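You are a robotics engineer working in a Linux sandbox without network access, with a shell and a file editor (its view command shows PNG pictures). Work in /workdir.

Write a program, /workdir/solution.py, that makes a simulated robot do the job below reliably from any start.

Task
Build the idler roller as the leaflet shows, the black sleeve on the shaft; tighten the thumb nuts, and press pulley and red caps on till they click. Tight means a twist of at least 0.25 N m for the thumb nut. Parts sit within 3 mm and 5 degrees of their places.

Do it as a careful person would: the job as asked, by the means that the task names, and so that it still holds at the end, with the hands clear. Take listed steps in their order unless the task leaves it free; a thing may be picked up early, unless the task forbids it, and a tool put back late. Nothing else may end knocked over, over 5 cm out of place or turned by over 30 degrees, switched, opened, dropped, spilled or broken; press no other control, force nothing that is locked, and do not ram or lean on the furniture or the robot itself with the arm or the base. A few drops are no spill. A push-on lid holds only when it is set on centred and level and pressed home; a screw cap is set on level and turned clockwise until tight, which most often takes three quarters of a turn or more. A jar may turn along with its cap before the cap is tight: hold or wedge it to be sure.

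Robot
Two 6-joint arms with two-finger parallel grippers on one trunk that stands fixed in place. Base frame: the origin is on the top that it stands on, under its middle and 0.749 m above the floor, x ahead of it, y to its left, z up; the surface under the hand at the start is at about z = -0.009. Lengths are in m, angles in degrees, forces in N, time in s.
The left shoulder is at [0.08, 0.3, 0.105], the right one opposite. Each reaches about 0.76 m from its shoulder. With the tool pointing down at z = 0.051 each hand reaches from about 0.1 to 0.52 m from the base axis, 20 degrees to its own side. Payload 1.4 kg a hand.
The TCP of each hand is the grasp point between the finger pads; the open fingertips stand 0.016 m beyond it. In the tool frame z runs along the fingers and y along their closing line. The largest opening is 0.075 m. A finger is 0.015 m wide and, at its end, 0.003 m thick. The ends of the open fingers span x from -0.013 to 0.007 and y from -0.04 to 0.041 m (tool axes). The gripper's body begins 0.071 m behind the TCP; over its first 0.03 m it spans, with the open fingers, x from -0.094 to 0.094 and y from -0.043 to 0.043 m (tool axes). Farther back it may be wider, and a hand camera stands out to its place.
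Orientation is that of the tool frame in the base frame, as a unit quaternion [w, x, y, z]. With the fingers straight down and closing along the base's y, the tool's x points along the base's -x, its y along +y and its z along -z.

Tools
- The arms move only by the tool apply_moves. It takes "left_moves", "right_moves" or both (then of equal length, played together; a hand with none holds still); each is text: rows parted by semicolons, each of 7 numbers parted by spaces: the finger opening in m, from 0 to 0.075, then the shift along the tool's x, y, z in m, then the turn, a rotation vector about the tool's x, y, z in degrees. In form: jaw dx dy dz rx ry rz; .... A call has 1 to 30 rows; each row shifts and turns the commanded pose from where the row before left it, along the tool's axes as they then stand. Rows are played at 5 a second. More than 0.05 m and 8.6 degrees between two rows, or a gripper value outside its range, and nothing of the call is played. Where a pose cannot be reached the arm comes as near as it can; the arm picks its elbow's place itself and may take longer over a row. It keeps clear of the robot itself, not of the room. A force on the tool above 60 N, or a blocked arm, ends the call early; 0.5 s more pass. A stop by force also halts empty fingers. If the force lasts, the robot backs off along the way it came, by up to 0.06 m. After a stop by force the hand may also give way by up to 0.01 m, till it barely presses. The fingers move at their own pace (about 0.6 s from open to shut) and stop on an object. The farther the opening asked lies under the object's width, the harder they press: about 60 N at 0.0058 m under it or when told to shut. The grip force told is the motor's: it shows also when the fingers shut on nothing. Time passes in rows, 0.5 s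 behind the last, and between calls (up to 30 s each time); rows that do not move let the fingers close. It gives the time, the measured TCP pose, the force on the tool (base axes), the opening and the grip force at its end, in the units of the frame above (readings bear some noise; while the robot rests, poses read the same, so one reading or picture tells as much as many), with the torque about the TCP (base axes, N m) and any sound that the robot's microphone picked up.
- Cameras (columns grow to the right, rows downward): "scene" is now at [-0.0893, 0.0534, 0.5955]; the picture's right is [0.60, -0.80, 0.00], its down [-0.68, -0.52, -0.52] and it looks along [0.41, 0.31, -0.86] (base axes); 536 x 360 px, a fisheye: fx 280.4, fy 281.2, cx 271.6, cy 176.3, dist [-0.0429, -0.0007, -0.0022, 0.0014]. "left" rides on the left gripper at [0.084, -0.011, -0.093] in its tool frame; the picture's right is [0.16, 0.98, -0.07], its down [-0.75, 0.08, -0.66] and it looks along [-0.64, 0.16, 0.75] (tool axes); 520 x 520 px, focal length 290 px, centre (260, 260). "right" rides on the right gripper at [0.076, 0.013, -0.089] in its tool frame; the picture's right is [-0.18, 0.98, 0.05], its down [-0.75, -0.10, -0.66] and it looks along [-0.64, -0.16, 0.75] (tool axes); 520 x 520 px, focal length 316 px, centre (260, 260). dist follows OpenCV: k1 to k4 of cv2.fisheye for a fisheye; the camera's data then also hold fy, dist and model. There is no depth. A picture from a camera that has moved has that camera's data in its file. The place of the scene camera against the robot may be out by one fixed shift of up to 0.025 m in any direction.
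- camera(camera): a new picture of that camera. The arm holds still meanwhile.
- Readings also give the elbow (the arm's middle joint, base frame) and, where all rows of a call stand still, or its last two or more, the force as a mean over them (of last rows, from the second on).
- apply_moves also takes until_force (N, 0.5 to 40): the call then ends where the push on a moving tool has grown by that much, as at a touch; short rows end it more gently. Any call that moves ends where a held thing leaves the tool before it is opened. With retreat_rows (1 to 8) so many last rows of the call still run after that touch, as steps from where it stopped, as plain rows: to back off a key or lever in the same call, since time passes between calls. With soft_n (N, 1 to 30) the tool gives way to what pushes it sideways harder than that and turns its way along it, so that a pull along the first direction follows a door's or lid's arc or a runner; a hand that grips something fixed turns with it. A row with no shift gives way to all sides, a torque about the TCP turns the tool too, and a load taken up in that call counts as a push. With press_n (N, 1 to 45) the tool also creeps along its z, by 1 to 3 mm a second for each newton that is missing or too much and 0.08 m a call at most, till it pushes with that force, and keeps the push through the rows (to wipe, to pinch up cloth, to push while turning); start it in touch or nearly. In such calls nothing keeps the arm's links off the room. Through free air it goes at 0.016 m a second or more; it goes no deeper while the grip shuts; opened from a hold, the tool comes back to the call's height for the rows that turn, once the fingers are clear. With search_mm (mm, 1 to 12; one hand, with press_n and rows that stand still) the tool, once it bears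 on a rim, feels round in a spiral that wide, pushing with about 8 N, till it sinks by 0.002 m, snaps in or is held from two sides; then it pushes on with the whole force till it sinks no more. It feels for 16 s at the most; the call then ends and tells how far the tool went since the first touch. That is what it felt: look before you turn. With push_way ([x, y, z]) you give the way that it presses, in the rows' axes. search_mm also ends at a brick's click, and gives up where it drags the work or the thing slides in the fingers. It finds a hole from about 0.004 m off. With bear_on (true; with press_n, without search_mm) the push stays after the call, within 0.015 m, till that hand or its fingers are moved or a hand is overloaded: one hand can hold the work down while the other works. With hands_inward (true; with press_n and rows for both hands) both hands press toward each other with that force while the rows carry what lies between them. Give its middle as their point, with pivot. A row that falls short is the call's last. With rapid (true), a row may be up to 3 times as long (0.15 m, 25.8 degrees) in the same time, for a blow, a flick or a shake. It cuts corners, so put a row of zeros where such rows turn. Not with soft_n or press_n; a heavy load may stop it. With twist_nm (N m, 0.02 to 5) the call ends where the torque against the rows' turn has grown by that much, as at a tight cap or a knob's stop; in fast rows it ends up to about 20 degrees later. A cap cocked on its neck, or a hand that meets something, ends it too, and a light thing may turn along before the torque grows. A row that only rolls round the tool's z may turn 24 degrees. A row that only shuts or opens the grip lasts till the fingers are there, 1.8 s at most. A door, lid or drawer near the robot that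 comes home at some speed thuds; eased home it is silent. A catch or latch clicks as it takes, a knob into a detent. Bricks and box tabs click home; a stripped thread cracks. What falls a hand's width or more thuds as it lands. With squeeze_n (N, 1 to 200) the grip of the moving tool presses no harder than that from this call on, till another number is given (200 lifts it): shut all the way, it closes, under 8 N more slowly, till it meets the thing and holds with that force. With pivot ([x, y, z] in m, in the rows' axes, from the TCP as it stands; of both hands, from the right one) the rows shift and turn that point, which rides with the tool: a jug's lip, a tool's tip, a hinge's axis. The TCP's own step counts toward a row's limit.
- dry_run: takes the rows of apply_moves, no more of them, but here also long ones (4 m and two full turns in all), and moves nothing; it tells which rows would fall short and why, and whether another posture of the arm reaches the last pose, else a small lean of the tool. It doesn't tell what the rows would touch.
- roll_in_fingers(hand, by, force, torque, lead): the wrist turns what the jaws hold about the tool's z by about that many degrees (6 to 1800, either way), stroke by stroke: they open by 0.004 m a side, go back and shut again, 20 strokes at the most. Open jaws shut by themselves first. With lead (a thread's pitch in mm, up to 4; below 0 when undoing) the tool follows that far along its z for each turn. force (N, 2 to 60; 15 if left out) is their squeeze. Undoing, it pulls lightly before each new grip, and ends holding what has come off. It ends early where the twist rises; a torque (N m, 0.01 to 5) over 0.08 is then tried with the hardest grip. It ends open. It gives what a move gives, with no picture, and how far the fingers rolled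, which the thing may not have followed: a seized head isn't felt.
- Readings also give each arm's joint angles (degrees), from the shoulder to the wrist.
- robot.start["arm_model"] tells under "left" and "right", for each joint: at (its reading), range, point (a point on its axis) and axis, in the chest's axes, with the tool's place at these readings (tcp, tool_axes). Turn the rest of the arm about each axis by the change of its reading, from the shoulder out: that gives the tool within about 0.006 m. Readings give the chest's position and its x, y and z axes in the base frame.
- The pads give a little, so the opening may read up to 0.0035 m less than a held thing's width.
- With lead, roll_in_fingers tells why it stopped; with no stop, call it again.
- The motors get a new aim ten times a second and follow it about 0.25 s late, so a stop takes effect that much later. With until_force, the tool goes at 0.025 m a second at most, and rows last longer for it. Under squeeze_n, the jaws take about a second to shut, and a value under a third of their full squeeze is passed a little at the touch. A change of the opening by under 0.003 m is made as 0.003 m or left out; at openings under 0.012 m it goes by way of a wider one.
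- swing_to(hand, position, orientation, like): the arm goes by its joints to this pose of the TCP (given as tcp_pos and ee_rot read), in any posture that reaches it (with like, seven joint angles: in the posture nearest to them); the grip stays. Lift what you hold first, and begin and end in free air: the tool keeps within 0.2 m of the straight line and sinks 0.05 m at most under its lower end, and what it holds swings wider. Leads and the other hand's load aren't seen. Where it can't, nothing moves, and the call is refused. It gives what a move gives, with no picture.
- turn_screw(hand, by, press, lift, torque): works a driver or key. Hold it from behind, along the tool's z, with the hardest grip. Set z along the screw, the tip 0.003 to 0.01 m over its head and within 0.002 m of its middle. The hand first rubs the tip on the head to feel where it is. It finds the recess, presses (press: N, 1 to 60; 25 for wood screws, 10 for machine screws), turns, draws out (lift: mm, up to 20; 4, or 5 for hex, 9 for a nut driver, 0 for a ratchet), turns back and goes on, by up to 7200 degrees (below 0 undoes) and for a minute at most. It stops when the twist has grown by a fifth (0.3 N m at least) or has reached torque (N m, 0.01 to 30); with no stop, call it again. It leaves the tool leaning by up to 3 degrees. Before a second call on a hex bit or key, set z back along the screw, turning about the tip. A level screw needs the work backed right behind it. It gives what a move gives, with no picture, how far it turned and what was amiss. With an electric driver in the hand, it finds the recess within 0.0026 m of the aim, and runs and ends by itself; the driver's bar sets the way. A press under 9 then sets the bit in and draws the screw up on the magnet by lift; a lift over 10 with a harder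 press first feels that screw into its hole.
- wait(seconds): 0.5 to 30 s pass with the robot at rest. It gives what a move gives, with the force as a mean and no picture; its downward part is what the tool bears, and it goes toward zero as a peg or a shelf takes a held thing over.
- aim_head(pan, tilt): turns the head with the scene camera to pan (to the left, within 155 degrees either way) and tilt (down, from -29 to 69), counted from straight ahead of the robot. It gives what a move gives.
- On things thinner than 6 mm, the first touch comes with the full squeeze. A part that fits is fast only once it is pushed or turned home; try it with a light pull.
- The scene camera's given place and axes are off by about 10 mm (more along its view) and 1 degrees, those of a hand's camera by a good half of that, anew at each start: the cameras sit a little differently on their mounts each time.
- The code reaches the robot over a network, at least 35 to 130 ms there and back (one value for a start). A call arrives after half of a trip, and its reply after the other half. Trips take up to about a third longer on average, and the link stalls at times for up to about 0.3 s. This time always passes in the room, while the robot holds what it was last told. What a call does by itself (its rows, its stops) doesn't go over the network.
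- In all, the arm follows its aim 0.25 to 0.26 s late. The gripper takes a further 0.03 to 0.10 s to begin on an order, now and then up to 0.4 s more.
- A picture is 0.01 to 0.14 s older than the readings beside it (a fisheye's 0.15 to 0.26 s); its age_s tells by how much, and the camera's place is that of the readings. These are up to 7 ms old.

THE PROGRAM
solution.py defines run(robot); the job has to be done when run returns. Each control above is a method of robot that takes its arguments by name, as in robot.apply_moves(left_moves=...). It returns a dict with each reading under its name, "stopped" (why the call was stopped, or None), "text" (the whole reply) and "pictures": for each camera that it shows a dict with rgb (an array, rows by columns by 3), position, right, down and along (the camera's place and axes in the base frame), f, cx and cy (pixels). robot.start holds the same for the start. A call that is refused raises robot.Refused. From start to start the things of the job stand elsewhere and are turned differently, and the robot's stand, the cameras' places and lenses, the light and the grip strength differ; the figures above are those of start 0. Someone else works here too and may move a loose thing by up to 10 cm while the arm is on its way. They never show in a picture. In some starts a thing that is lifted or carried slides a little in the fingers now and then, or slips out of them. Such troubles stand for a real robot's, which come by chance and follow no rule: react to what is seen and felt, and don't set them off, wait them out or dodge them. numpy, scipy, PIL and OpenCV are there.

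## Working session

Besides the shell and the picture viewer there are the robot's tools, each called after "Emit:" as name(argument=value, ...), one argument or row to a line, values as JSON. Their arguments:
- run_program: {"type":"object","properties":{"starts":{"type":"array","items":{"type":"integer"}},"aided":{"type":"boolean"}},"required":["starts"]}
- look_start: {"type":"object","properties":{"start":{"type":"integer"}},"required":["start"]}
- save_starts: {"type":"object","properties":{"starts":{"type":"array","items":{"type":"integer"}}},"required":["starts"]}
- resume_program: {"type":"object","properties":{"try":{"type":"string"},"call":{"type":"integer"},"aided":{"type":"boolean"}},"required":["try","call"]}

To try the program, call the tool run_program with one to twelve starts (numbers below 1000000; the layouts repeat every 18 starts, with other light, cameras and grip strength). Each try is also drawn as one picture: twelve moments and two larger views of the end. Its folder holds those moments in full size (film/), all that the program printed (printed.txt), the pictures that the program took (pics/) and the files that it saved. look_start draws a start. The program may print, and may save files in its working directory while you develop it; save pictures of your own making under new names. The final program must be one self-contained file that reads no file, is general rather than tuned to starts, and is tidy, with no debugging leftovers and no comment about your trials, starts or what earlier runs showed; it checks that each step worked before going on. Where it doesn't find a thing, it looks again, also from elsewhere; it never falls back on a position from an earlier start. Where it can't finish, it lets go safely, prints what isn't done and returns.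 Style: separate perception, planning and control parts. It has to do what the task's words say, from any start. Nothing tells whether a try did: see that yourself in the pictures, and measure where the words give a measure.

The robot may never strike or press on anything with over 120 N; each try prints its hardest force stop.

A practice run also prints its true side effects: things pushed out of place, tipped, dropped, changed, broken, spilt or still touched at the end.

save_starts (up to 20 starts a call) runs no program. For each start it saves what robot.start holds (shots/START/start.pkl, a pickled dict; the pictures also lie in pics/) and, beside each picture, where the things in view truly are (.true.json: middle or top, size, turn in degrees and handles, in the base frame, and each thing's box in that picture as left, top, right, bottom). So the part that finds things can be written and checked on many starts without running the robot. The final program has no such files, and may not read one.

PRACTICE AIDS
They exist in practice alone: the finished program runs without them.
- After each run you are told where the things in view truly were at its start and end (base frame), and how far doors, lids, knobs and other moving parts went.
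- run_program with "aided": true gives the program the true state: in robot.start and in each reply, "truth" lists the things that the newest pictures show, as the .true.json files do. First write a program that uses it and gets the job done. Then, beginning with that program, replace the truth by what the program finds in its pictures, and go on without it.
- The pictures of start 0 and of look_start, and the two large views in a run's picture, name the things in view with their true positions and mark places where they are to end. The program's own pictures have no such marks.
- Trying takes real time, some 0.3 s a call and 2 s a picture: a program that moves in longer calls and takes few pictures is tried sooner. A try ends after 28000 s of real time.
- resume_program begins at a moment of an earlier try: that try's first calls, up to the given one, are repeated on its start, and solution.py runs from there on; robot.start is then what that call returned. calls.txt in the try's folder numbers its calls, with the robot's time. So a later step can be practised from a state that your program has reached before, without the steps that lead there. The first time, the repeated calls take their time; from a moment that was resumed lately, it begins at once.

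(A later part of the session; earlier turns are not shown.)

```bash
cd /workdir && cat src/f_*.py src/g_*.py
```

```text
# ======================================================================================
# Planning
# ======================================================================================

BODY_BALLS = np.array([(x, y, -93, 24) for x in (-72, -44, -16) for y in (-25, 0, 25)]
                      + [(x, y, -95, 24) for x in (15, 45, 78) for y in (-14, 14)]
                      + [(-44, 0, -128, 40), (-44, 0, -166, 44)], float)
POLE_RADIUS = 60.0
WIDE_OPEN, GAP_TO_TAKE, GAP_TO_LEAVE = 75.0, 11.0, 6.0
PARKED = np.array([0, -10, 22, -12, 0, 0.0])


@functools.lru_cache(maxsize=None)
def hand_balls(opening):
    """Centres and radii of balls that stand for the hand; those on the fingers are mere points."""
    heights = TIP - np.array([0, 4, 8, 13, 19, 26, 35, 45, 56, 67, 78])
    finger = np.array([[np.interp(z, rail[::-1, 2], rail[::-1, k]) for k in range(3)] + [0]
                       for rail in [*FINGER_RAILS, *(FINGER_RAILS[:2] + FINGER_RAILS[:1:-1]) / 2] for z in heights])
    finger[:, 1] += opening / 2
    return np.vstack([finger, finger * [1, -1, 1, 1], BODY_BALLS])


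def arm_balls(side, joints):
    shoulder, elbow, wrist = (frame[:3, 3] for frame in link_frames(side, joints)[1:4])
    links = ((arm_base(side) * [1, 1, 0], shoulder), (shoulder, elbow), (elbow, wrist))
    return np.array([[*(a + (b - a) * share), 45] for a, b in links for share in (0.2, 0.4, 0.6, 0.8, 1)])


def joint_margin(joints):
    return np.nan_to_num(np.minimum(joints - JOINT_LOW, JOINT_HIGH - joints).min(-1), nan=-90)


def joint_path(waypoints, pace=1.0):
    """Joint angles in steps of about a row, from the first waypoint (left out) through the others."""
    path = []
    for a, b in zip(waypoints, waypoints[1:]):
        count = max(1, int(np.ceil(norm((b - a) / [4.5, 5, 6, 7, 7, 7]) / pace)))
        path += [a + (b - a) * k / count for k in range(1, count + 1)]
    return path


class Planner:
    """Chooses hand poses and ways that keep clear of everything known."""

    def __init__(self, belief, arms):
        self.belief, self.arms = belief, arms
        self.furniture = []     # (shape, pose, margin) of what never moves

    def clearance(self, side, joints, opening, held={}, ignored=(), alone=False):
        """Least distance from anything else, for each of a list of joint angles."""
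        balls = hand_balls(round(opening))
        for thing, grip in held.items():
            points = thing.kind.shape.points
            points = apply(grip.pose, points[::len(points) // 50 + 1])
            balls = np.vstack([balls, np.c_[points, np.zeros(len(points))]])
        offsets = {name: self.belief.values[name, "offsets"] for name in SIDES}
        balls = np.array([np.vstack([np.c_[apply(self.belief.tool(side, each), balls[:, :3]), balls[:, 3]],
                                     arm_balls(side, each + offsets[side])[7:]]) for each in joints])
        points, radii = balls[..., :3], balls[..., 3]
        distance = np.minimum(points[..., 2] - self.belief.table, norm(points[..., :2]) - POLE_RADIUS)
        things = [(*thing.solid, 0) for thing in self.belief.things if thing not in held and thing not in ignored]
        for shape, frame, margin in things + self.furniture:
            local = apply(inv(frame), points)
            near = norm(local - np.clip(local, shape.low, shape.high)) < radii + margin + 30
            if near.any():
                distance[near] = np.minimum(distance[near], shape.distance(local[near]) - margin)
        if alone:
            return (distance - radii).min(1)
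        other = next(arm for arm in self.arms.values() if arm.side != side)
        theirs = hand_balls(round(other.width))
        theirs = np.vstack([theirs[:-len(BODY_BALLS):5] + [0, 0, 0, 6], BODY_BALLS])
        theirs = np.vstack([np.c_[apply(other.tool, theirs[:, :3]), theirs[:, 3]],
                            arm_balls(other.side, other.joints + offsets[other.side])])
        apart = (cdist(points.reshape(-1, 3), theirs[:, :3]) - theirs[:, 3] - 20).min(1).reshape(distance.shape)
        return (np.minimum(distance, apart) - radii).min(1)

    def strain(self, side, tools):
        """How awkward each hand pose is for the arm; infinite where it cannot be reached."""
        joints = self.belief.rough_joints(side, tools)
        margin = joint_margin(joints)
        body = tools[..., :3, :3] @ BODY_BALLS[:, :3].T + tools[..., :3, 3:]
        from_base = np.linalg.norm(body[..., :2, :] - arm_base(side)[:2, None], axis=-2).min(-1)
        strain = ((np.maximum(12 - margin, 0) / 5)**2 + (np.maximum(170 - from_base, 0) / 25)**2
                  + (np.maximum(-45 - joints[..., 2], 0) / 8)**2 + (joints[..., 5] / 200)**2
                  + 6 * (1 + tools[..., 2, 2]))
        return np.where((margin > 3) & (from_base > 115) & (joints[..., 2] > -64), strain, np.inf)

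    def choose(self, side, tools, opening, ignored=(), way_in=Z * 25, extra=0, held={}):
        """The cost and index of the best of some hand poses, each come to along the way in."""
        tools = np.array(tools)
        before = tools.copy()
        before[:, :3, 3] += way_in
        costs = (self.strain(side, tools) + self.strain(side, before)) / 2 + extra
        best = (np.inf, None)
        for index in np.argsort(costs)[:60]:
            if costs[index] >= best[0]:
                break
            joints = [self.belief.joints(side, shifted(tools[index], way_in * share)) for share in (0, 0.3, 1)]
            clearance = self.clearance(side, joints, opening, held, ignored, alone=True).min()
            if clearance > -0.7:
                best = min(best, (costs[index] + max(4 - clearance, 0)**2 / 4, index), key=lambda each: each[0])
        return best

    def reach(self, side, thing, frame, grasp, opening, way_in=Z * 25):
        """The cost of holding the thing by this grasp at a pose, and the best of the poses that look the same."""
        frames = frame @ np.array(thing.kind.symmetries)
        cost, index = self.choose(side, frames @ grasp, opening, [thing], way_in)
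        return cost, None if index is None else frames[index]

    def carry(self, side, thing, start, goal):
        """The cost, the grasp's index and the start pose for the best way to take a thing to a goal."""
        kind, best = thing.kind, (np.inf, None, None)
        strains = sum(self.strain(side, frame @ np.array(kind.symmetries) @ kind.grasps[:, None]).min(1)
                      for frame in (start, goal)) + kind.awkward
        for index in np.argsort(strains):
            if strains[index] >= best[0]:
                break
            grasp, width = kind.grasps[index], kind.widths[index]
            cost, frame = self.reach(side, thing, start, grasp, width + GAP_TO_TAKE)
            cost += self.reach(side, thing, goal, grasp, width + GAP_TO_LEAVE)[0] + kind.awkward[index]
            best = min(best, (cost, index, frame), key=lambda each: each[0])
        return best

    def view(self, side, mount, point, distance, yaw=0, pitch=15):
        """A hand pose whose camera sees the point in front of the fingers; yaw is from the arm's own."""
        outward = bearing(point - arm_base(side))
        tools, extra = [], []
        for tilt, spin, ahead, share in itertools.product(range(0, 61, 5), range(-100, 101, 20), (22, 30), (1, 0.85, 1.2)):
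            seen = mount[:3, 3] + rot(Y * -ahead) @ Z * distance * share
            tools.append(pose(point, rot(Z * outward) @ rot(Y * -tilt) @ rot(Z * spin) @ DOWN) @ pose(-seen))
            extra.append(((tilt - pitch) / 15)**2 + ((spin - yaw) / 30)**2 + (ahead > 22) + (share != 1))
        low = np.array(tools)[:, 2, 3] < point[2] + 0.25 * distance
        _, index = self.choose(side, tools, WIDE_OPEN, way_in=Z * -20, extra=np.where(low, np.inf, extra))
        return None if index is None else tools[index]

    def parking(self, side):
        """Joint angles at which the arm stands folded and out of the other's way."""
        options = [PARKED + [SIDES[side] * yaw, 0, 0, 0, 0, 0] for yaw in (60, 80, 100, 120, 140, 40, 20, 0)]
        return options[np.argmax(np.minimum(self.clearance(side, options, WIDE_OPEN), 28))]

    def route(self, arm, goal, margin=20.0):
        """A joint path to the goal angles."""
        start, opening = arm.joints, max(arm.width, arm.opening)
        at_start, at_goal = self.clearance(arm.side, [start, goal], opening, arm.held)

        def shortfall(vias):
            path = joint_path([start, *vias, goal], 0.4)
            gone = np.cumsum(norm(np.diff([forward(arm.side, each)[:3, 3] for each in [start, *path]], axis=0)))
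            wanted = np.minimum(np.minimum(at_start - 2 + 0.1 * gone, at_goal - 2 + 0.1 * (gone[-1] - gone)), margin)
            return np.max(wanted - self.clearance(arm.side, path, opening, arm.held))

        def ways():
            yield []
            for lift in (4, 8, 13, 20, 30):
                yield [each - [0, lift, 0, 0, 0, 0] for each in (start, goal)]
            random = np.random.default_rng(0)
            for _ in range(40):
                a, b = (each - [0, random.uniform(0, 20), random.uniform(-3, 8), 0, 0, 0] for each in (start, goal))
                drawn_in = random.uniform(0, 1) * np.array([0, 1, 1, 1, 1, 0])
                yield [a, a + (PARKED - a) * drawn_in, b + (PARKED - b) * drawn_in, b]

        tried = []
        for vias in ways():
            tried.append((shortfall(vias), vias))
            if tried[-1][0] <= 0:
                break
        worst, vias = min(tried, key=lambda each: each[0])
        if worst > 10:
            raise Trouble(f"no free way for the {arm.side} arm")
        return joint_path([start, *vias, goal])


# ======================================================================================
# Control
# ======================================================================================

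READING_SIGNS = {"left": (-1, 1, 1, 1, 1, 1), "right": (1, 1, 1, 1, -1, -1)}
BACKLASH = np.array([0.2, 0.04, 0.01, 0.05, 0.14, 0.15])
SCATTER = np.array([0.13, 0.19, 0.22, 0.19, 0.13, 0.19])   # of where a joint comes to rest
STIFFNESS = np.radians([80, 80, 80, 40, 16, 16])           # N m for each degree off its aim


class Arm:
    """One arm, steered joint by joint: each aim leads its joint by what friction holds it back."""

    def __init__(self, robot, side, belief):
        self.robot, self.side, self.belief = robot, side, belief
        self.held = {}                  # thing -> its fit in the tool frame
        self.slack = np.zeros(6)        # where each joint stands in its backlash, from -1 to 1
        self.friction = np.array([0.38, 0.25, 0.95, 0.75, 0.8, 0.8])
        self.motors = self.motor_angles(robot.start)
        self.read(robot.start)
        self.opening = self.width
        self.lose_aim()

    @property
    def joints(self):
        return self.motors - BACKLASH * self.slack

    @property
    def tool(self):
        return self.belief.tool(self.side, self.joints)

    def trail(self, joints):
        return self.friction + weight_torques(self.side, joints) * [0, 0.11, 0, 0, 0, 0]

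    def motor_angles(self, reply):
        """The joint readings, made finer with the tool's reading."""
        angles = np.array(reply[f"{self.side}_joint angles"])[[0, 1, 3, 4, 5, 6]]
        angles = (angles - [0, 0, 90, 90, 90, 0]) * READING_SIGNS[self.side]
        told = pose(np.array(reply[f"{self.side}_tcp_pos"]) * 1000,
                    Rotation.from_quat(np.roll(reply[f"{self.side}_ee_rot"], -1)).as_matrix())
        slopes = jacobian(self.side, angles, told[:3, 3])
        weighted = slopes.T @ np.linalg.inv(spread(0.1, 0.06))
        return angles + np.linalg.solve(weighted @ slopes + np.eye(6) / 0.03**2,
                                        weighted @ difference(told, forward(self.side, angles)))

    def read(self, reply, path=()):
        """Takes in the readings after a move along about this path."""
        motors = self.motor_angles(reply)
        steps = np.diff([self.joints, *(path if len(path) > 1 else [self.joints])], axis=0)
        shares = (abs(steps) + 1e-6) / (abs(steps) + 1e-6).sum(0)
        steps = steps + (motors - self.motors - steps.sum(0)) * shares
        for step in steps:
            self.slack = np.clip(self.slack + step / BACKLASH, -1, 1)
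        self.belief.arm_moved(self.side, abs(steps).sum(0))
        self.motors = motors
        self.width = reply[f"{self.side}_gripper_width"] * 1000
        self.force = np.array(reply[f"{self.side}_force"])
        self.moment = np.array(reply[f"{self.side}_moment"])
        return reply

    def lose_aim(self):
        """After a call that moved the aim by itself, it is only known to be near the arm."""
        self.aim, self.aim_known = self.motors, False

    def renew_aim(self):
        """In free air: sets the aim to a known pose."""
        if not self.aim_known:
            aim = np.clip(self.aim, JOINT_LOW + 2, JOINT_HIGH - 2)
            tool = forward(self.side, aim)
            turn_of_tool = np.roll(Rotation.from_matrix(tool[:3, :3]).as_quat(), 1)
            self.read(self.robot.swing_to(hand=self.side, position=(tool[:3, 3] / 1000).tolist(),
                                          orientation=turn_of_tool.tolist()))
            self.aim, self.aim_known = aim, True

    def rows_to(self, aim):
        aim = np.clip(aim, JOINT_LOW, JOINT_HIGH)
        step = inv(forward(self.side, self.aim)) @ forward(self.side, aim)
        if norm(step[:3, 3]) > 48 or norm(rotvec(step)) > 8.4 or abs(aim - self.aim).max() > 15:
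            return self.rows_to((self.aim + aim) / 2) + self.rows_to(aim)
        self.aim = aim
        return [" ".join(f"{value:.6f}" for value in (self.opening / 1000, *step[:3, 3] / 1000, *rotvec(step)))]

    def aims_along(self, path):
        at, lead, aims = self.joints, self.aim - self.joints, []
        for joints in path:
            moving = abs(joints - at) > 0.08
            lead = np.where(moving, np.sign(joints - at) * (self.trail(joints) + BACKLASH), lead)
            at = np.where(moving, joints, at)
            aims.append(at + lead)
        return aims

    def play(self, aims, path=(), rest=2, **options):
        """Plays the aims, then rests for some rows. Returns the last reply."""
        rows = [row for aim in [*aims, *[aims[-1]] * rest] for row in self.rows_to(aim)]
        for first in range(0, len(rows), 30):
            reply = self.robot.apply_moves(**{f"{self.side}_moves": ";".join(rows[first:first + 30])}, **options)
            if cut_short(reply):
                self.read(reply)
                self.lose_aim()
                raise Trouble(f"the {self.side} arm was stopped: {reply['stopped'] or 'out of reach'}")
        return self.read(reply, path)

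    def follow(self, path, rest=2):
        return self.play(self.aims_along(path), path, rest)

    def glide(self, tool, step=10.0, rest=2):
        """Moves the hand on a straight line."""
        return self.follow([self.belief.joints(self.side, each) for each in line(self.tool, tool, step)], rest)

    def set_jaws(self, opening, **options):
        rows = 2 + int(abs(opening - self.width) / 25)
        self.opening = float(np.clip(opening, 0, WIDE_OPEN))
        return self.play([self.aim], rest=rows, **options)

    def misfit(self, goal, tolerances, carried):
        """The error of a pose that the hand carries, and the joints' effect on it, in tolerances."""
        frame = self.tool @ carried
        weights = np.kron(np.eye(2), goal[:3, :3].T) / np.array(tolerances)[:, None]
        true_joints = self.joints + self.belief.joint_errors(self.side, self.joints)
        return weights @ difference(goal, frame), weights @ jacobian(self.side, true_joints, frame[:3, 3])

    def settle(self, goal, tolerances, carried=np.eye(4), tries=8):
        """Nudges as few joints as will do, till the carried pose is at the goal (tolerances in its axes)."""
        for _ in range(tries):
            error, slopes = self.misfit(goal, tolerances, carried)
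            if norm(error) < 1:
                return True
            self.nudge(best_nudge(error, slopes))
        return norm(self.misfit(goal, tolerances, carried)[0]) < 1

    def nudge(self, step):
        way, before = np.sign(step), self.motors
        trail, ahead = self.trail(self.joints), way * (self.aim - self.motors)
        lead = np.maximum(trail, (trail + 2 * ahead) / 3)
        reply = self.play([np.where(way == 0, self.aim, self.joints + step + way * (lead + BACKLASH))])
        went = way * (self.motors - before) > 0.05
        trailing = np.clip(way * (self.aim - self.motors) - trail, -0.4, 0.4)
        self.friction = self.friction + 0.12 * went * trailing
        return reply


def cut_short(reply):
    return bool(reply["stopped"]) or "out of reach" in reply["text"]


def best_nudge(error, slopes):
    """The joint steps that leave the least error to be expected, as each moved joint adds its scatter."""
    options = []
    for chosen in list(itertools.product((0, 1), repeat=6))[1:]:
        used = slopes * chosen
        step = np.linalg.solve(used.T @ used + 0.02 * np.eye(6), used.T @ error)
        left = error - used @ step
        options.append((left @ left + 0.02 * step @ step + 0.4 * np.sum((used * SCATTER)**2), step))
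    useful = [option for option in options if norm(error - slopes @ option[1]) < max(0.8, 0.5 * norm(error))]
    return min(useful or options, key=lambda option: option[0])[1]
```

```bash
cd /workdir && cat src/h_*.py src/i_*.py dev/harness.py dev/x0.py dev/x1.py dev/x2.py build.py dev/lg.sh dev/show.py dev/ed.py
```

```text
# ======================================================================================
# The job: getting to know the bench
# ======================================================================================

BLUE_TRAY, GREY_TRAY = (SHELL, SHAFT, SLEEVE, PULLEY), (CAP, NUT, RED_CAP)
CRADLES = {SHAFT: 4.5, SLEEVE: 7.3}     # how far above its tray's floor a part lies


class Bench:
    """The two arms with their cameras, and what they have found."""

    def __init__(self, robot):
        self.robot, self.belief = robot, Belief()
        self.arms = {side: Arm(robot, side, self.belief) for side in SIDES}
        self.eyes, self.planner = Eyes(robot, self.belief), Planner(self.belief, self.arms)
        self.bed = Thing(BED, np.eye(4), built=True)
        self.leaflet, self.trays = None, []

    def other(self, arm):
        return next(each for each in self.arms.values() if each is not arm)

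    def park(self, arm):
        goal = self.planner.parking(arm.side)
        if abs(goal - arm.joints).max() > 5:
            arm.renew_aim()
            arm.follow(self.planner.route(arm, goal), rest=0)

    def travel(self, arm, tool, opening=None, alone=True):
        if alone:
            self.park(self.other(arm))
        arm.renew_aim()
        arm.opening = arm.opening if opening is None else opening
        arm.follow(self.planner.route(arm, self.belief.joints(arm.side, tool)))

    def look(self, arm, *things):
        """Takes a picture; returns which of the things, held or not, are seen in it."""
        picture = self.eyes.picture(arm)
        return [thing for thing in things
                if (self.eyes.follow_held if thing in arm.held else self.eyes.follow)(picture, arm, thing)]

    def prepare(self):
        for arm in self.arms.values():
            self.calibrate_camera(arm)
            arm.follow(joint_path([arm.joints, np.r_[arm.joints[0], PARKED[1:]]]), rest=0)
        self.find_bed()
        for arm in sorted(self.arms.values(), key=lambda arm: norm(arm_base(arm.side) - self.bed.middle)):
            self.calibrate_arm(arm)
        for kinds, way in ((GREY_TRAY, 1), (BLUE_TRAY, -1)):
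            self.survey(kinds, apply(self.bed.pose, X * 300 * way))
            self.measure_tray(kinds)

    def calibrate_camera(self, arm):
        arm.renew_aim()
        shots = []
        for opening in (WIDE_OPEN, 15, 45):
            arm.set_jaws(opening)
            shots.append((self.eyes.finger_picture(arm), round(arm.width, 1)))
        self.eyes.mounts[arm.side], self.eyes.whites[arm.side], support = fit_mount(arm.side, shots)
        return support

    def find_bed(self):
        """Finds the bed, and the leaflet that stands behind it, with the head camera."""
        def beds_in(picture):
            return detect(picture, BED, self.belief.table, BED.rests, lambda point: norm(point[:2]) < 620, height_doubt=0.3)

        for pan in (0, 35, -35, 15, -15):
            self.robot.aim_head(pan=pan, tilt=55)
            beds = beds_in(head_picture(self.eyes.shot("scene")))
            if beds:
                break
        else:
            raise Trouble("the bed is not to be seen")
        frame = beds[0].pose
        frame = pose((*frame[:2, 3], self.belief.table), rot(Z * (bearing(frame[:, 0]) % 180 - 180)))
        self.belief.put(self.bed, frame, spread((25, 25, 40), 3))
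        self.belief.lay(self.bed, frame, 0.05, spread(0, 0.02))
        self.robot.aim_head(pan=float(bearing(apply(frame, Y * 250))), tilt=45)
        _, leaflet = find_leaflet(head_picture(self.eyes.shot("scene")), frame)
        self.leaflet = inv(frame) @ leaflet
        self.furnish()

    def furnish(self):
        half, depth, height = LEAFLET_SIZE
        card = Shape([Prism([(-depth, 0), (depth, 0), (0, height)], -half, half, ALONG_X, spacing=50)])
        wall = Shape([Box(-1500, 1500, 0, 200, -100, 1000)])
        frame = self.bed.pose @ self.leaflet
        self.planner.furniture = [(card, frame, 5), (wall, frame @ pose(Y * depth), 0)]
        self.planner.furniture += [(tray_shape(*size), self.bed.pose @ place, 0) for place, size in self.trays]

    def calibrate_arm(self, arm):
        """Looks at the bed from several sides, which shows how the arm's readings are off."""
        seen = 0
        for distance, yaw, pitch in ((300, 0, 30), (250, 50, 15), (200, 0, 5), (250, -50, 15), (230, 0, 40)):
            tool = self.planner.view(arm.side, self.eyes.mounts[arm.side], self.bed.middle, distance, yaw, pitch)
            if tool is None:
                continue
            self.travel(arm, tool)
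            picture = self.eyes.picture(arm)
            if seen:
                seen += bool(self.eyes.follow(picture, arm, self.bed))
                continue
            for fit in detect(picture, BED, self.belief.table, BED.rests,
                              lambda point: norm(point - self.bed.middle) < 160, height_doubt=20)[:1]:
                seen += bool(self.eyes.follow(picture, arm, self.bed, BED.nearest(fit.pose, self.bed.pose)))
        if not seen:
            raise Trouble(f"the {arm.side} camera does not find the bed")
        self.furnish()

    def survey(self, kinds, around):
        """Looks over the bench, outward from a point, till all parts of these kinds are found."""
        spots = np.array([(x, y, self.belief.table) for x in range(40, 760, 25) for y in range(-800, 801, 25)])
        spots = spots[norm(spots - around) < 380]
        for shape, frame, _ in self.planner.furniture:
            spots = spots[shape.distance(apply(inv(frame), spots + Z * 5)) > 10]
        unseen = np.ones(len(spots))
        for attempt in range(14):
            found = [thing.middle for kind in kinds for thing in self.belief.all(kind)]
            missing = [kind for kind in kinds if len(self.belief.all(kind)) < kind.count]
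            if not missing:
                return
            chance = unseen * np.exp(-norm(spots - np.mean([around, *found], 0))**2 / (2 * 100**2))
            near = cdist(spots, spots) < 85
            index = np.argmax(near @ chance)
            unseen[near[index]] *= 0.6
            picture = self.inspect(spots[index], missing, 230, (0, 30, -30)[attempt % 3])
            if picture:
                unseen[picture.frames(spots, 40) & picture.shows(spots) & (norm(spots - picture.eye) < 280)] *= 0.3

    def inspect(self, point, kinds, distance, yaw):
        """Takes stock round a point with the arm that is better placed for it, if either can."""
        for arm in sorted(self.arms.values(), key=lambda arm: norm(arm_base(arm.side) - point)):
            tool = self.planner.view(arm.side, self.eyes.mounts[arm.side], point, distance, yaw)
            if tool is not None:
                self.travel(arm, tool, WIDE_OPEN)
                picture = self.eyes.picture(arm)
                self.take_stock(picture, arm, kinds)
                return picture
        return None

    def measure_tray(self, kinds):
        parts = np.array([thing.middle for kind in kinds for thing in self.belief.all(kind)])
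        if not len(parts):
            raise Trouble("no parts are to be seen")
        pictures = [self.inspect(parts.mean(0), (), 300, yaw) for yaw in (35, -35)]
        frame, size = find_tray([picture for picture in pictures if picture], parts, self.belief.table)
        self.trays.append((inv(self.bed.pose) @ frame, size))
        self.furnish()

    def take_stock(self, picture, arm, kinds):
        """Corrects the known things in the picture, and adds new ones of these kinds."""
        for thing in self.belief.things:
            if picture.frames(thing.middle) and norm(thing.middle - picture.eye) < 380:
                self.eyes.follow(picture, arm, thing)
        for kind in kinds:
            floor = self.belief.table + TRAY_FLOOR + CRADLES.get(kind, 0)
            blockers = [(shape, frame) for shape, frame, _ in self.planner.furniture[:1]]
            for fit in detect(picture, kind, floor, kind.rests[:kind.usual], lambda point: norm(point - picture.eye) < 380, blockers):
                on_blue = picture.colour("blue")[surroundings(picture, kind.shape, fit.pose)].mean() > 0.7
                if (len(self.belief.all(kind)) < kind.count and (on_blue or kind not in CRADLES)
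                        and not any(overlap(kind, fit.pose, other.kind, other.pose, 8) for other in self.belief.things)):
                    thing = Thing(kind, fit.pose)
                    self.belief.put(thing, fit.pose)
                    self.lay(thing, floor)
                    self.eyes.follow(picture, arm, thing, fit.pose)

    def lay(self, thing, floor):
        """Tells the belief that the thing lies in one of its rests, about at this height."""
        kind, axis = thing.kind, thing.pose[:3, 2]
        doubt = spread(0, 0.3)
        if kind is not CAP and abs(axis[2]) < 0.7:
            resting = turned(thing.pose, swing(axis, unit(axis * [1, 1, 0])))
            doubt = spread(0, (0.3, 0.3, 60), resting)
        else:
            resting = turned(thing.pose, swing(axis, Z * np.sign(axis[2])))
        resting = shifted(resting, Z * (floor - apply(resting, kind.shape.points)[:, 2].min()))
        self.belief.lay(thing, resting, 0.6, doubt)


# ======================================================================================
# The job: taking things and putting them down
# ======================================================================================

class Hands(Bench):
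    """Takes things and brings them to a pose, watching with the hand camera all the way."""

    def see(self, arm, *things):
        for _ in range(2):
            seen = self.look(arm, *things)
            if len(seen) == len(things):
                return
        raise Trouble(f"the {next(thing for thing in things if thing not in seen).kind.name} is not where it was")

    def take(self, arm, thing, grasp, width, squeeze=200):
        """Grips the thing with the tool at this pose in the thing's frame."""
        self.travel(arm, shifted(thing.pose @ grasp, Z * 45), min(WIDE_OPEN, width + 30))
        self.belief.shake([thing], spread((2, 2, 0.1), (0.1, 0.1, 3)))
        self.see(arm, thing)
        above = apply(thing.pose, thing.kind.shape.points)[:, 2].max() - apply(thing.pose @ grasp, Z * TIP)[2]
        arm.opening = width + GAP_TO_TAKE
        arm.glide(shifted(thing.pose @ grasp, Z * (above + 5)))
        self.see(arm, thing)
        arm.settle(shifted(thing.pose @ grasp, Z * (above + 5)), (3, 2, 4, 3, 3, 3))
        arm.glide(thing.pose @ grasp)
        self.see(arm, thing)
        if not arm.settle(thing.pose @ grasp, (1.5, 1.5, 1.3, 2, 2, 2), tries=5) and gap(arm.tool, thing.pose @ grasp)[0] > 3.5:
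            raise Trouble(f"the fingers do not get round the {thing.kind.name}")
        arm.set_jaws(0, squeeze_n=squeeze)
        if not -4.5 < arm.width - width < 2:
            raise Trouble(f"the fingers missed the {thing.kind.name}")
        off = (inv(arm.tool) @ thing.pose @ grasp)[:3, 3] * [1, 0, 1]
        arm.held[thing] = Fit(pose(off) @ inv(grasp), spread((1, 0.4, 0.8), (1.5, 2, 1.5)))

    def lift(self, arm, height=25):
        arm.glide(shifted(arm.tool, Z * height))

    def bring(self, arm, thing, goal, way_in):
        """Travels till the held thing is a way in from its goal; returns the goal as the hand can best have it."""
        _, frame = self.planner.reach(arm.side, thing, goal, inv(arm.held[thing].pose), arm.width + GAP_TO_LEAVE, way_in)
        if frame is None:
            raise Trouble(f"the {thing.kind.name} sits badly in the fingers")
        self.travel(arm, shifted(frame, way_in) @ inv(arm.held[thing].pose))
        return frame

    def align(self, arm, thing, other, place, tolerances, rounds=6):
        """Brings the held thing to a place in the other thing's frame, as closely as the camera confirms."""
        for _ in range(rounds):
            self.see(arm, other, thing)
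            grip = arm.held[thing].pose
            if norm(arm.misfit(other.pose @ place, tolerances, grip)[0]) < 1.2:
                return True
            arm.settle(other.pose @ place, tolerances, grip, tries=6)
        return False

    def release(self, arm, gap_wanted=GAP_TO_LEAVE):
        tool = arm.tool
        for thing, grip in arm.held.items():
            self.belief.put(thing, tool @ grip.pose)
            self.belief.constrain({**self.belief.hand_slopes(arm.side, arm.joints, thing.pose), thing: np.eye(6)},
                                  np.zeros(6), spread(1.5, 4))
        arm.held = {}
        arm.set_jaws(arm.width + gap_wanted + 2)


# ---- development harness ----
import pickle,time,traceback,base64,zlib,os
np.set_printoptions(precision=2,suppress=True,linewidth=200)
NAMES={'bearing shell':SHELL,'idler shaft':SHAFT,'roller sleeve':SLEEVE,'belt pulley':PULLEY,'bearing cap':CAP,'thumb nut':NUT,'nipple cap':RED_CAP,'bearing bed':BED}
class DV: calls=0;clock=0;truth=[];pics=[];f=None;n=0;bench=None;t0=time.process_time();last=None
def log(*a):
    if DV.f is None: DV.f=open('log.txt','w')
    print('%4d %6.1f'%(DV.calls,DV.clock),*[round(float(x),2) if isinstance(x,(float,np.floating)) else x for x in a],file=DV.f,flush=True)
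class Proxy:
    def __init__(s,r): s.r=r;s.start=r.start;s.Refused=r.Refused
    def __getattr__(s,n):
        def f(**k):
            DV.calls+=1
            try: r=getattr(s.r,n)(**k)
            except s.Refused as e: log('REFUSED',n,str(e)[:300]);raise
            DV.clock=r.get('clock',DV.clock)
            if n=='camera': DV.truth=r.get('truth') or [];DV.n+=1
            else: DV.last=r
            x=[l for l in r['text'].split('\n') if l.strip() and 'joints allow' not in l and not l.startswith(('left_','right_','clock','chest','head pan'))] if n!='camera' else []
            if x or r.get('stopped'): log('  >>',n,{a:b for a,b in k.items() if 'moves' not in a and a not in('position','orientation')},' | '.join(x)[:600])
            return r
        return f
def truth_of(thing):
    c=[t for t in DV.truth if NAMES.get(t['name']) is thing.kind]
    if c:
        t=min(c,key=lambda t:norm(np.array(t['centre'])*1000-thing.middle))
        if norm(np.array(t['centre'])*1000-thing.middle)<60: return t
def wrap(cls,name,after=None,before=None):
    f=getattr(cls,name)
    def g(*a,**k):
        if before: before(*a,**k)
        r=f(*a,**k)
        if after: after(r,*a,**k)
        return r
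    setattr(cls,name,g)
def rec(picture):
    if not hasattr(picture,'rec'):
        picture.rec=dict(n=DV.n,call=DV.calls,focal=picture.focal,centre=picture.centre+.5,white=picture.white,fits=[],truth=DV.truth,jpg=cv2.imencode('.jpg',picture.rgb,[1,96,cv2.IMWRITE_JPEG_SAMPLING_FACTOR,cv2.IMWRITE_JPEG_SAMPLING_FACTOR_444])[1].tobytes() if picture.size[0]!=520 else None);DV.pics.append(picture.rec)
    return picture.rec
def _pic(p,s,arm): rec(p).update(side=arm.side,camera=p.camera,tool=arm.tool,width=arm.width,joints=arm.joints,scale=s.belief.scale,table=s.belief.table,things=[(t.kind.name,t.pose) for t in s.belief.things])
wrap(Eyes,'picture',_pic)
_refine=refine
def refine(*a,**k):
    DV.fit=_refine(*a,**k);return DV.fit
def _match(r,s,picture,thing,doubt,start=None):
    f=r or DV.fit;d=difference(f.pose,thing.pose)
    rec(picture)['fits'].append(dict(kind=thing.kind.name,prior=inv(picture.camera)@thing.pose,pose=inv(picture.camera)@f.pose,camera=picture.camera,doubt=doubt,ok=bool(r),support=f.support))
    log('    p%d'%DV.n,thing.kind.name,'ok' if r else 'NOT SEEN','s%.2f v%.2f'%(f.support,f.shown),d.round(1),'m%.0f'%(d@np.linalg.solve(doubt,d)))
wrap(Eyes,'match',_match)
def _settle(r,s,goal,tol,carried=np.eye(4),**k): log('   settle',r,DV.calls-DV.c0,(s.misfit(goal,tol,carried)[0]*tol).round(1))
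wrap(Arm,'settle',_settle,lambda *a,**k:setattr(DV,'c0',DV.calls))
wrap(Bench,'calibrate_camera',lambda r,s,arm:log('mount',arm.side,r,s.eyes.mounts[arm.side][:3,3],s.eyes.whites[arm.side]))
def state(b):
    B=b.belief;log('scale',B.scale*100,'table',B.table)
    for s in SIDES: log(s,B.values[s,'offsets'],difference(B.values[s,'base'],pose(arm_base(s))),difference(B.values[s,'hand'],np.eye(4)))
    for t in B.things: log('  ',t.kind.name,t.middle.round(1),t.pose[:3,2],t.pose[2,1],t.built,t.sightings)
class _P(pickle.Pickler):
    def persistent_id(s,o):
        if isinstance(o,Proxy): return 'robot'
        if isinstance(o,Kind): return 'k'+o.name
        if isinstance(o,type) and globals().get(o.__name__) is o and o.__name__!='Rotation': return 'c'+o.__name__
        if isinstance(o,Outline): return 'none'
class _U(pickle.Unpickler):
    def persistent_load(s,i): return DV.robot if i=='robot' else None if i=='none' else globals()[i[1:]] if i[0]=='c' else [k for k in NAMES.values() if k.name==i[1:]][0]
def checkpoint(b,name):
    f=b.planner.furniture;b.planner.furniture=[];_P(open('ck%04d.pkl'%DV.calls,'wb')).dump(b);b.planner.furniture=f;log('== CHECKPOINT',name,'cpu',time.process_time()-DV.t0)
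def restore(robot):
    import io
    b=_U(io.BytesIO(zlib.decompress(base64.b64decode(CK)))).load();b.belief.resize();b.furnish();DV.calls=CK_CALL;return b
def run(robot):
    DV.robot=robot=Proxy(robot);b=None
    try:
        b=DV.bench=restore(robot) if 'CK' in globals() else TOP(robot)
        main(b)
    except Exception: log(traceback.format_exc()[-1800:]);print(traceback.format_exc()[-120:])
    if b: state(b)
    log('END cpu',time.process_time()-DV.t0);pickle.dump(DV.pics,open('pics.pkl','wb'))
TOP=globals().get('Job',Bench)
def seat(x,s,up): return pose(np.array([x*PEDESTAL_X,0,AXIS_Z])*s,np.array([-Y,-Z,X] if up else [Y,Z,X]).T)
def fetch(b,side,thing,goal,squeeze=200):
    arm=b.arms[side];c,i,fr=b.planner.carry(side,thing,thing.pose,goal);log('plan',thing.kind.name,c,i)
    b.take(arm,thing,inv(thing.pose)@fr@thing.kind.grasps[i],thing.kind.widths[i],squeeze);log('width',arm.width,thing.kind.widths[i])
    b.lift(arm);b.see(arm,thing);log('grip',difference(arm.held[thing].pose,inv(thing.kind.grasps[i])),arm.force);return arm
def tr(b,thing):
    t=truth_of(thing);u=truth_of(b.bed)
    log('TRUTH',thing.kind.name,t and ((rot(Z*-u['yaw'])@(np.array(t['centre'])-[*u['centre'][:2],u['foot_top_z'][0]])*1000).round(1) if u else t['centre'],t['yaw'],t['tilt']),'bed',u and (u['centre'],u['yaw']),'belief',apply(inv(b.bed.pose),thing.middle))
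def put(b,arm,thing,place,up,tol):
    place=inv(b.bed.pose)@b.bring(arm,thing,b.bed.pose@place,Z*(up+15));b.see(arm,b.bed,thing)
    arm.glide(b.bed.pose@shifted(place,Z*(up+2))@inv(arm.held[thing].pose))
    log('align',b.align(arm,thing,b.bed,shifted(place,Z*up),tol));tr(b,thing);return place
TOP=Hands
def dip(arm,mm):
    J=jacobian(arm.side,arm.joints,arm.tool[:3,3]);arm.nudge(np.eye(6)[1]*-mm/J[2,1])
def rel(b,arm,thing,place): log('   rel',difference(inv(b.bed.pose)@arm.tool@arm.held[thing].pose,place).round(1),'F',arm.force,arm.moment,'w',arm.width,'trail',(arm.aim-arm.motors).round(1))
def fetch2(b,side,thing,goal,squeeze=200):
    for i in range(3):
        try: return fetch(b,side,thing,goal,squeeze)
        except Trouble as e:
            arm=b.arms[side];log('TROUBLE',e,arm.width);p=thing.pose;arm.held={};arm.set_jaws(60);b.lift(arm,20);b.belief.shake([thing],spread((8,8,.1),(.1,.1,5)));b.look(arm,thing)
def seat(x,s,up): return pose(np.array([x*PEDESTAL_X,0,AXIS_Z])*s,np.array([-Y,-Z,X] if up else [Y,Z,X]).T)
def fetch(b,side,thing,goal,squeeze=200):
    arm=b.arms[side];c,i,fr=b.planner.carry(side,thing,thing.pose,goal);log('plan',thing.kind.name,c,i)
    b.take(arm,thing,inv(thing.pose)@fr@thing.kind.grasps[i],thing.kind.widths[i],squeeze);log('width',arm.width,thing.kind.widths[i])
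    b.lift(arm);b.see(arm,thing);log('grip',difference(arm.held[thing].pose,inv(thing.kind.grasps[i])),arm.force);return arm
def tr(b,thing):
    t=truth_of(thing);u=truth_of(b.bed)
    log('TRUTH',thing.kind.name,t and ((rot(Z*-u['yaw'])@(np.array(t['centre'])-[*u['centre'][:2],u['foot_top_z'][0]])*1000).round(1) if u else t['centre'],t['yaw'],t['tilt']),'bed',u and (u['centre'],u['yaw']),'belief',apply(inv(b.bed.pose),thing.middle))
def put(b,arm,thing,place,up,tol):
    place=inv(b.bed.pose)@b.bring(arm,thing,b.bed.pose@place,Z*(up+15));b.see(arm,b.bed,thing)
    arm.glide(b.bed.pose@shifted(place,Z*(up+2))@inv(arm.held[thing].pose))
    log('align',b.align(arm,thing,b.bed,shifted(place,Z*up),tol));tr(b,thing);return place
def main(b):
    b.prepare();state(b);log([((b.bed.pose@p)[:3,3],bearing((b.bed.pose@p)[:,0]),s) for p,s in b.trays]);checkpoint(b,'prepared');s=b.belief.scale
    for x,thing in zip((1,-1),[t for t in b.belief.all(SHELL) if t.pose[2,1]<0]):
        arm=fetch(b,'left',thing,b.bed.pose@seat(x,s,True))
        place=put(b,arm,thing,seat(x,s,True),12,(1.5,1.5,.6,2,2,2))
        arm.glide(b.bed.pose@shifted(place,Z*-.5)@inv(arm.held[thing].pose),5);b.look(arm,b.bed,thing);tr(b,thing)
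        b.release(arm);b.lift(arm,35);b.look(arm,b.bed,thing);tr(b,thing);log(difference(inv(b.bed.pose)@thing.pose,place));thing.built=True
    checkpoint(b,'shells')
TOP=Hands
def main(b):
    s=b.belief.scale;arm=b.arms['right'];thing=b.belief.all(NUT)[0];g=NUT.grasps[5]
    def tool(spin,z): return b.bed.pose@pose((PEDESTAL_X*s,-STUD_Y*s,z),rot(Z*spin))@g
    here=inv(b.bed.pose)@arm.tool@inv(g);s0=bearing(here[:,0]);z=here[2,3]
    sp=s0+np.arange(-240,241,8.);ok=np.isfinite(b.planner.strain('right',np.array([tool(x,z) for x in sp])));lo=hi=30
    while ok[lo-1]: lo-=1
    while ok[hi+1]: hi+=1
    log('range',sp[lo]-s0,sp[hi]-s0);at=30
    for k in range(8):
        for part in np.array_split(np.arange(at,lo-1,-1),2):
            path=[b.belief.joints('right',tool(sp[i],z-2)) for i in part]
            try: arm.play(arm.aims_along(path),path,0,twist_nm=.45)
            except Trouble as e: pass
            log('  turned',difference(arm.tool,tool(sp[part[-1]],z)).round(1),arm.force,arm.moment,arm.width)
            if not arm.aim_known: break
        stop=not arm.aim_known;arm.held={};arm.set_jaws(38);arm.renew_aim()
        now=s0+(bearing((inv(b.bed.pose)@arm.tool@inv(g))[:,0])-s0+180)%360-180
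        arm.follow([b.belief.joints('right',tool(x,z+2)) for x in np.arange(now,sp[hi]+1,7)]);at=hi
        b.belief.tie(thing,b.bed,b.bed.pose@pose((PEDESTAL_X*s,-STUD_Y*s,z)),spread((.2,.2,3),.3));b.look(arm,b.bed,thing);z=(inv(b.bed.pose)@thing.pose)[2,3];tr(b,thing)
        if stop: break
        arm.settle(tool(sp[hi],z),(1.2,1.5,1.5,2,2,10));arm.set_jaws(0)
        checkpoint(b,'stroke')
    checkpoint(b,'end')
import sys,glob,base64,zlib,re
# usage: build.py [dev suffix files | checkpoint.pkl | code ...]
s=''.join(open(f).read() for f in sorted(glob.glob('/workdir/src/?_*.py')))
for f in sys.argv[1:]:
    if f.endswith('.pkl'): s+='\nCK=%r\nCK_CALL=%d\n'%(base64.b64encode(zlib.compress(open(f,'rb').read())),int(re.findall(r'ck(\d+)',f)[0]))
    else: s+='\n\n'+(open(f).read() if f.endswith('.py') else f+'\n')
s=s.rstrip('\n')+'\n'
compile(s,'solution.py','exec');open('/workdir/solution.py','w').write(s);print(len(s.split('\n')),'lines',len(s),'bytes')
# lg.sh run from [to]
awk -v a=$2 -v b=${3:-99999} '$1+0>=a && $1+0<=b' /workdir/runs/$1/log.txt | grep -v "True [0-9]*$\|False [0-9]*$\| left \[\| right \[" | sed 's/  */ /g; s/\[ /[/g; s/\. / /g; s/ \]/]/g; s/^ *\([0-9]*\) [0-9.]* /\1 /; s/ p[0-9]* / /; s/ ok / /' | cut -c1-${W:-400}
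# show.py run cols size spec...   spec = call[:kindprefix[:pad]] ; no kind -> whole picture ; kind '-' raw zoom on the fingertips
exec(open('/workdir/dev/lib.py').read());use('abcd',globals())
KN={k.name:k for k in (BED,*PARTS)}
def getpic(run,call,R=None):
    run=glob.glob(f'/workdir/runs/{run}')[0];R=R or pickle.load(open(run+'/pics.pkl','rb'));R=[r for r in R if 'side' in r]
    i=min(range(len(R)),key=lambda i:abs(R[i]['call']-call));r=R[i]
    fs=[f for f in sorted(glob.glob(run+'/pics/*.png'),key=lambda f:int(f.split('/')[-1].split('_')[0])) if 'scene' not in f]
    rgb=cv2.imdecode(np.frombuffer(r['jpg'],np.uint8),1) if r.get('jpg') else cv2.imread(fs[len(fs)-len(R)+i])[:,:,::-1].copy()
    for k in KN.values(): k.resize(r['scale'])
    return Picture(rgb,r['focal'],r['centre'],r['camera'],r['white'],[(hand_shape(r['side'],round(r['width'])),r['tool'])]),r
if __name__=='__main__':
    ims=[];run=sys.argv[1]
    for spec in sys.argv[4:]:
        if '_' in spec: run=spec;continue
        s=spec.split(':');P,r=getpic(run,int(s[0]));F=r['fits'];size=int(sys.argv[3])
        if len(s)>1 and s[1]=='-':
            u=P.project(apply(r['tool'],[0,0,TIP])).astype(int);h=int(s[2]) if len(s)>2 else 90;k=size/2/h
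            im=cv2.warpAffine(P.rgb,np.array([[-k,0,size/2+u[0]*k],[0,-k,size/2+u[1]*k]]),(size,size),flags=cv2.INTER_CUBIC);im=(255*(im/255.)**.7).astype(np.uint8);cv2.putText(im,str(r['call']),(3,13),0,.45,(255,255,0));ims.append(im);continue
        if len(s)>1: F=sorted(F,key=lambda f:s[1] not in f['kind'])
        items=[(KN[f['kind']].shape,P.camera@f['pose']) for f in F]
        items=[(a,b,[x for x in items if x[1] is not b]) for a,b in items]
        ims.append(overlay(P,items,size,'%d '%r['call']+' '.join('%.2f'%f['support'] for f in F[:4]),full=len(s)==1,pad=float(s[2]) if len(s)>2 else 1.6))
    grid(ims,int(sys.argv[2]))
import glob
def ed(letter,*pairs):
    p=glob.glob(f'/workdir/src/{letter}_*.py')[0] if len(letter)==1 else letter;s=open(p).read()
    for a,b in zip(pairs[::2],pairs[1::2]):
        assert s.count(a)==1,(s.count(a),a)
        s=s.replace(a,b)
    open(p,'w').write(s)
def redef(letter,text):
    """replace the def (function or method) with the same name and indent"""
    import re
    p=glob.glob(f'/workdir/src/{letter}_*.py')[0];s=open(p).read();text=text.strip('\n')
    ind,name=re.match(r'( *)def (\w+)',text).groups()
    m=list(re.finditer(rf'^{ind}def {name}\(.*\n(?:(?:{ind} .*)?\n)*',s,re.M));assert len(m)==1,(name,len(m));m=m[0]
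    tail=len(m.group())-len(m.group().rstrip('\n'))
    open(p,'w').write(s[:m.start()]+text+'\n'*tail+s[m.end():])
```

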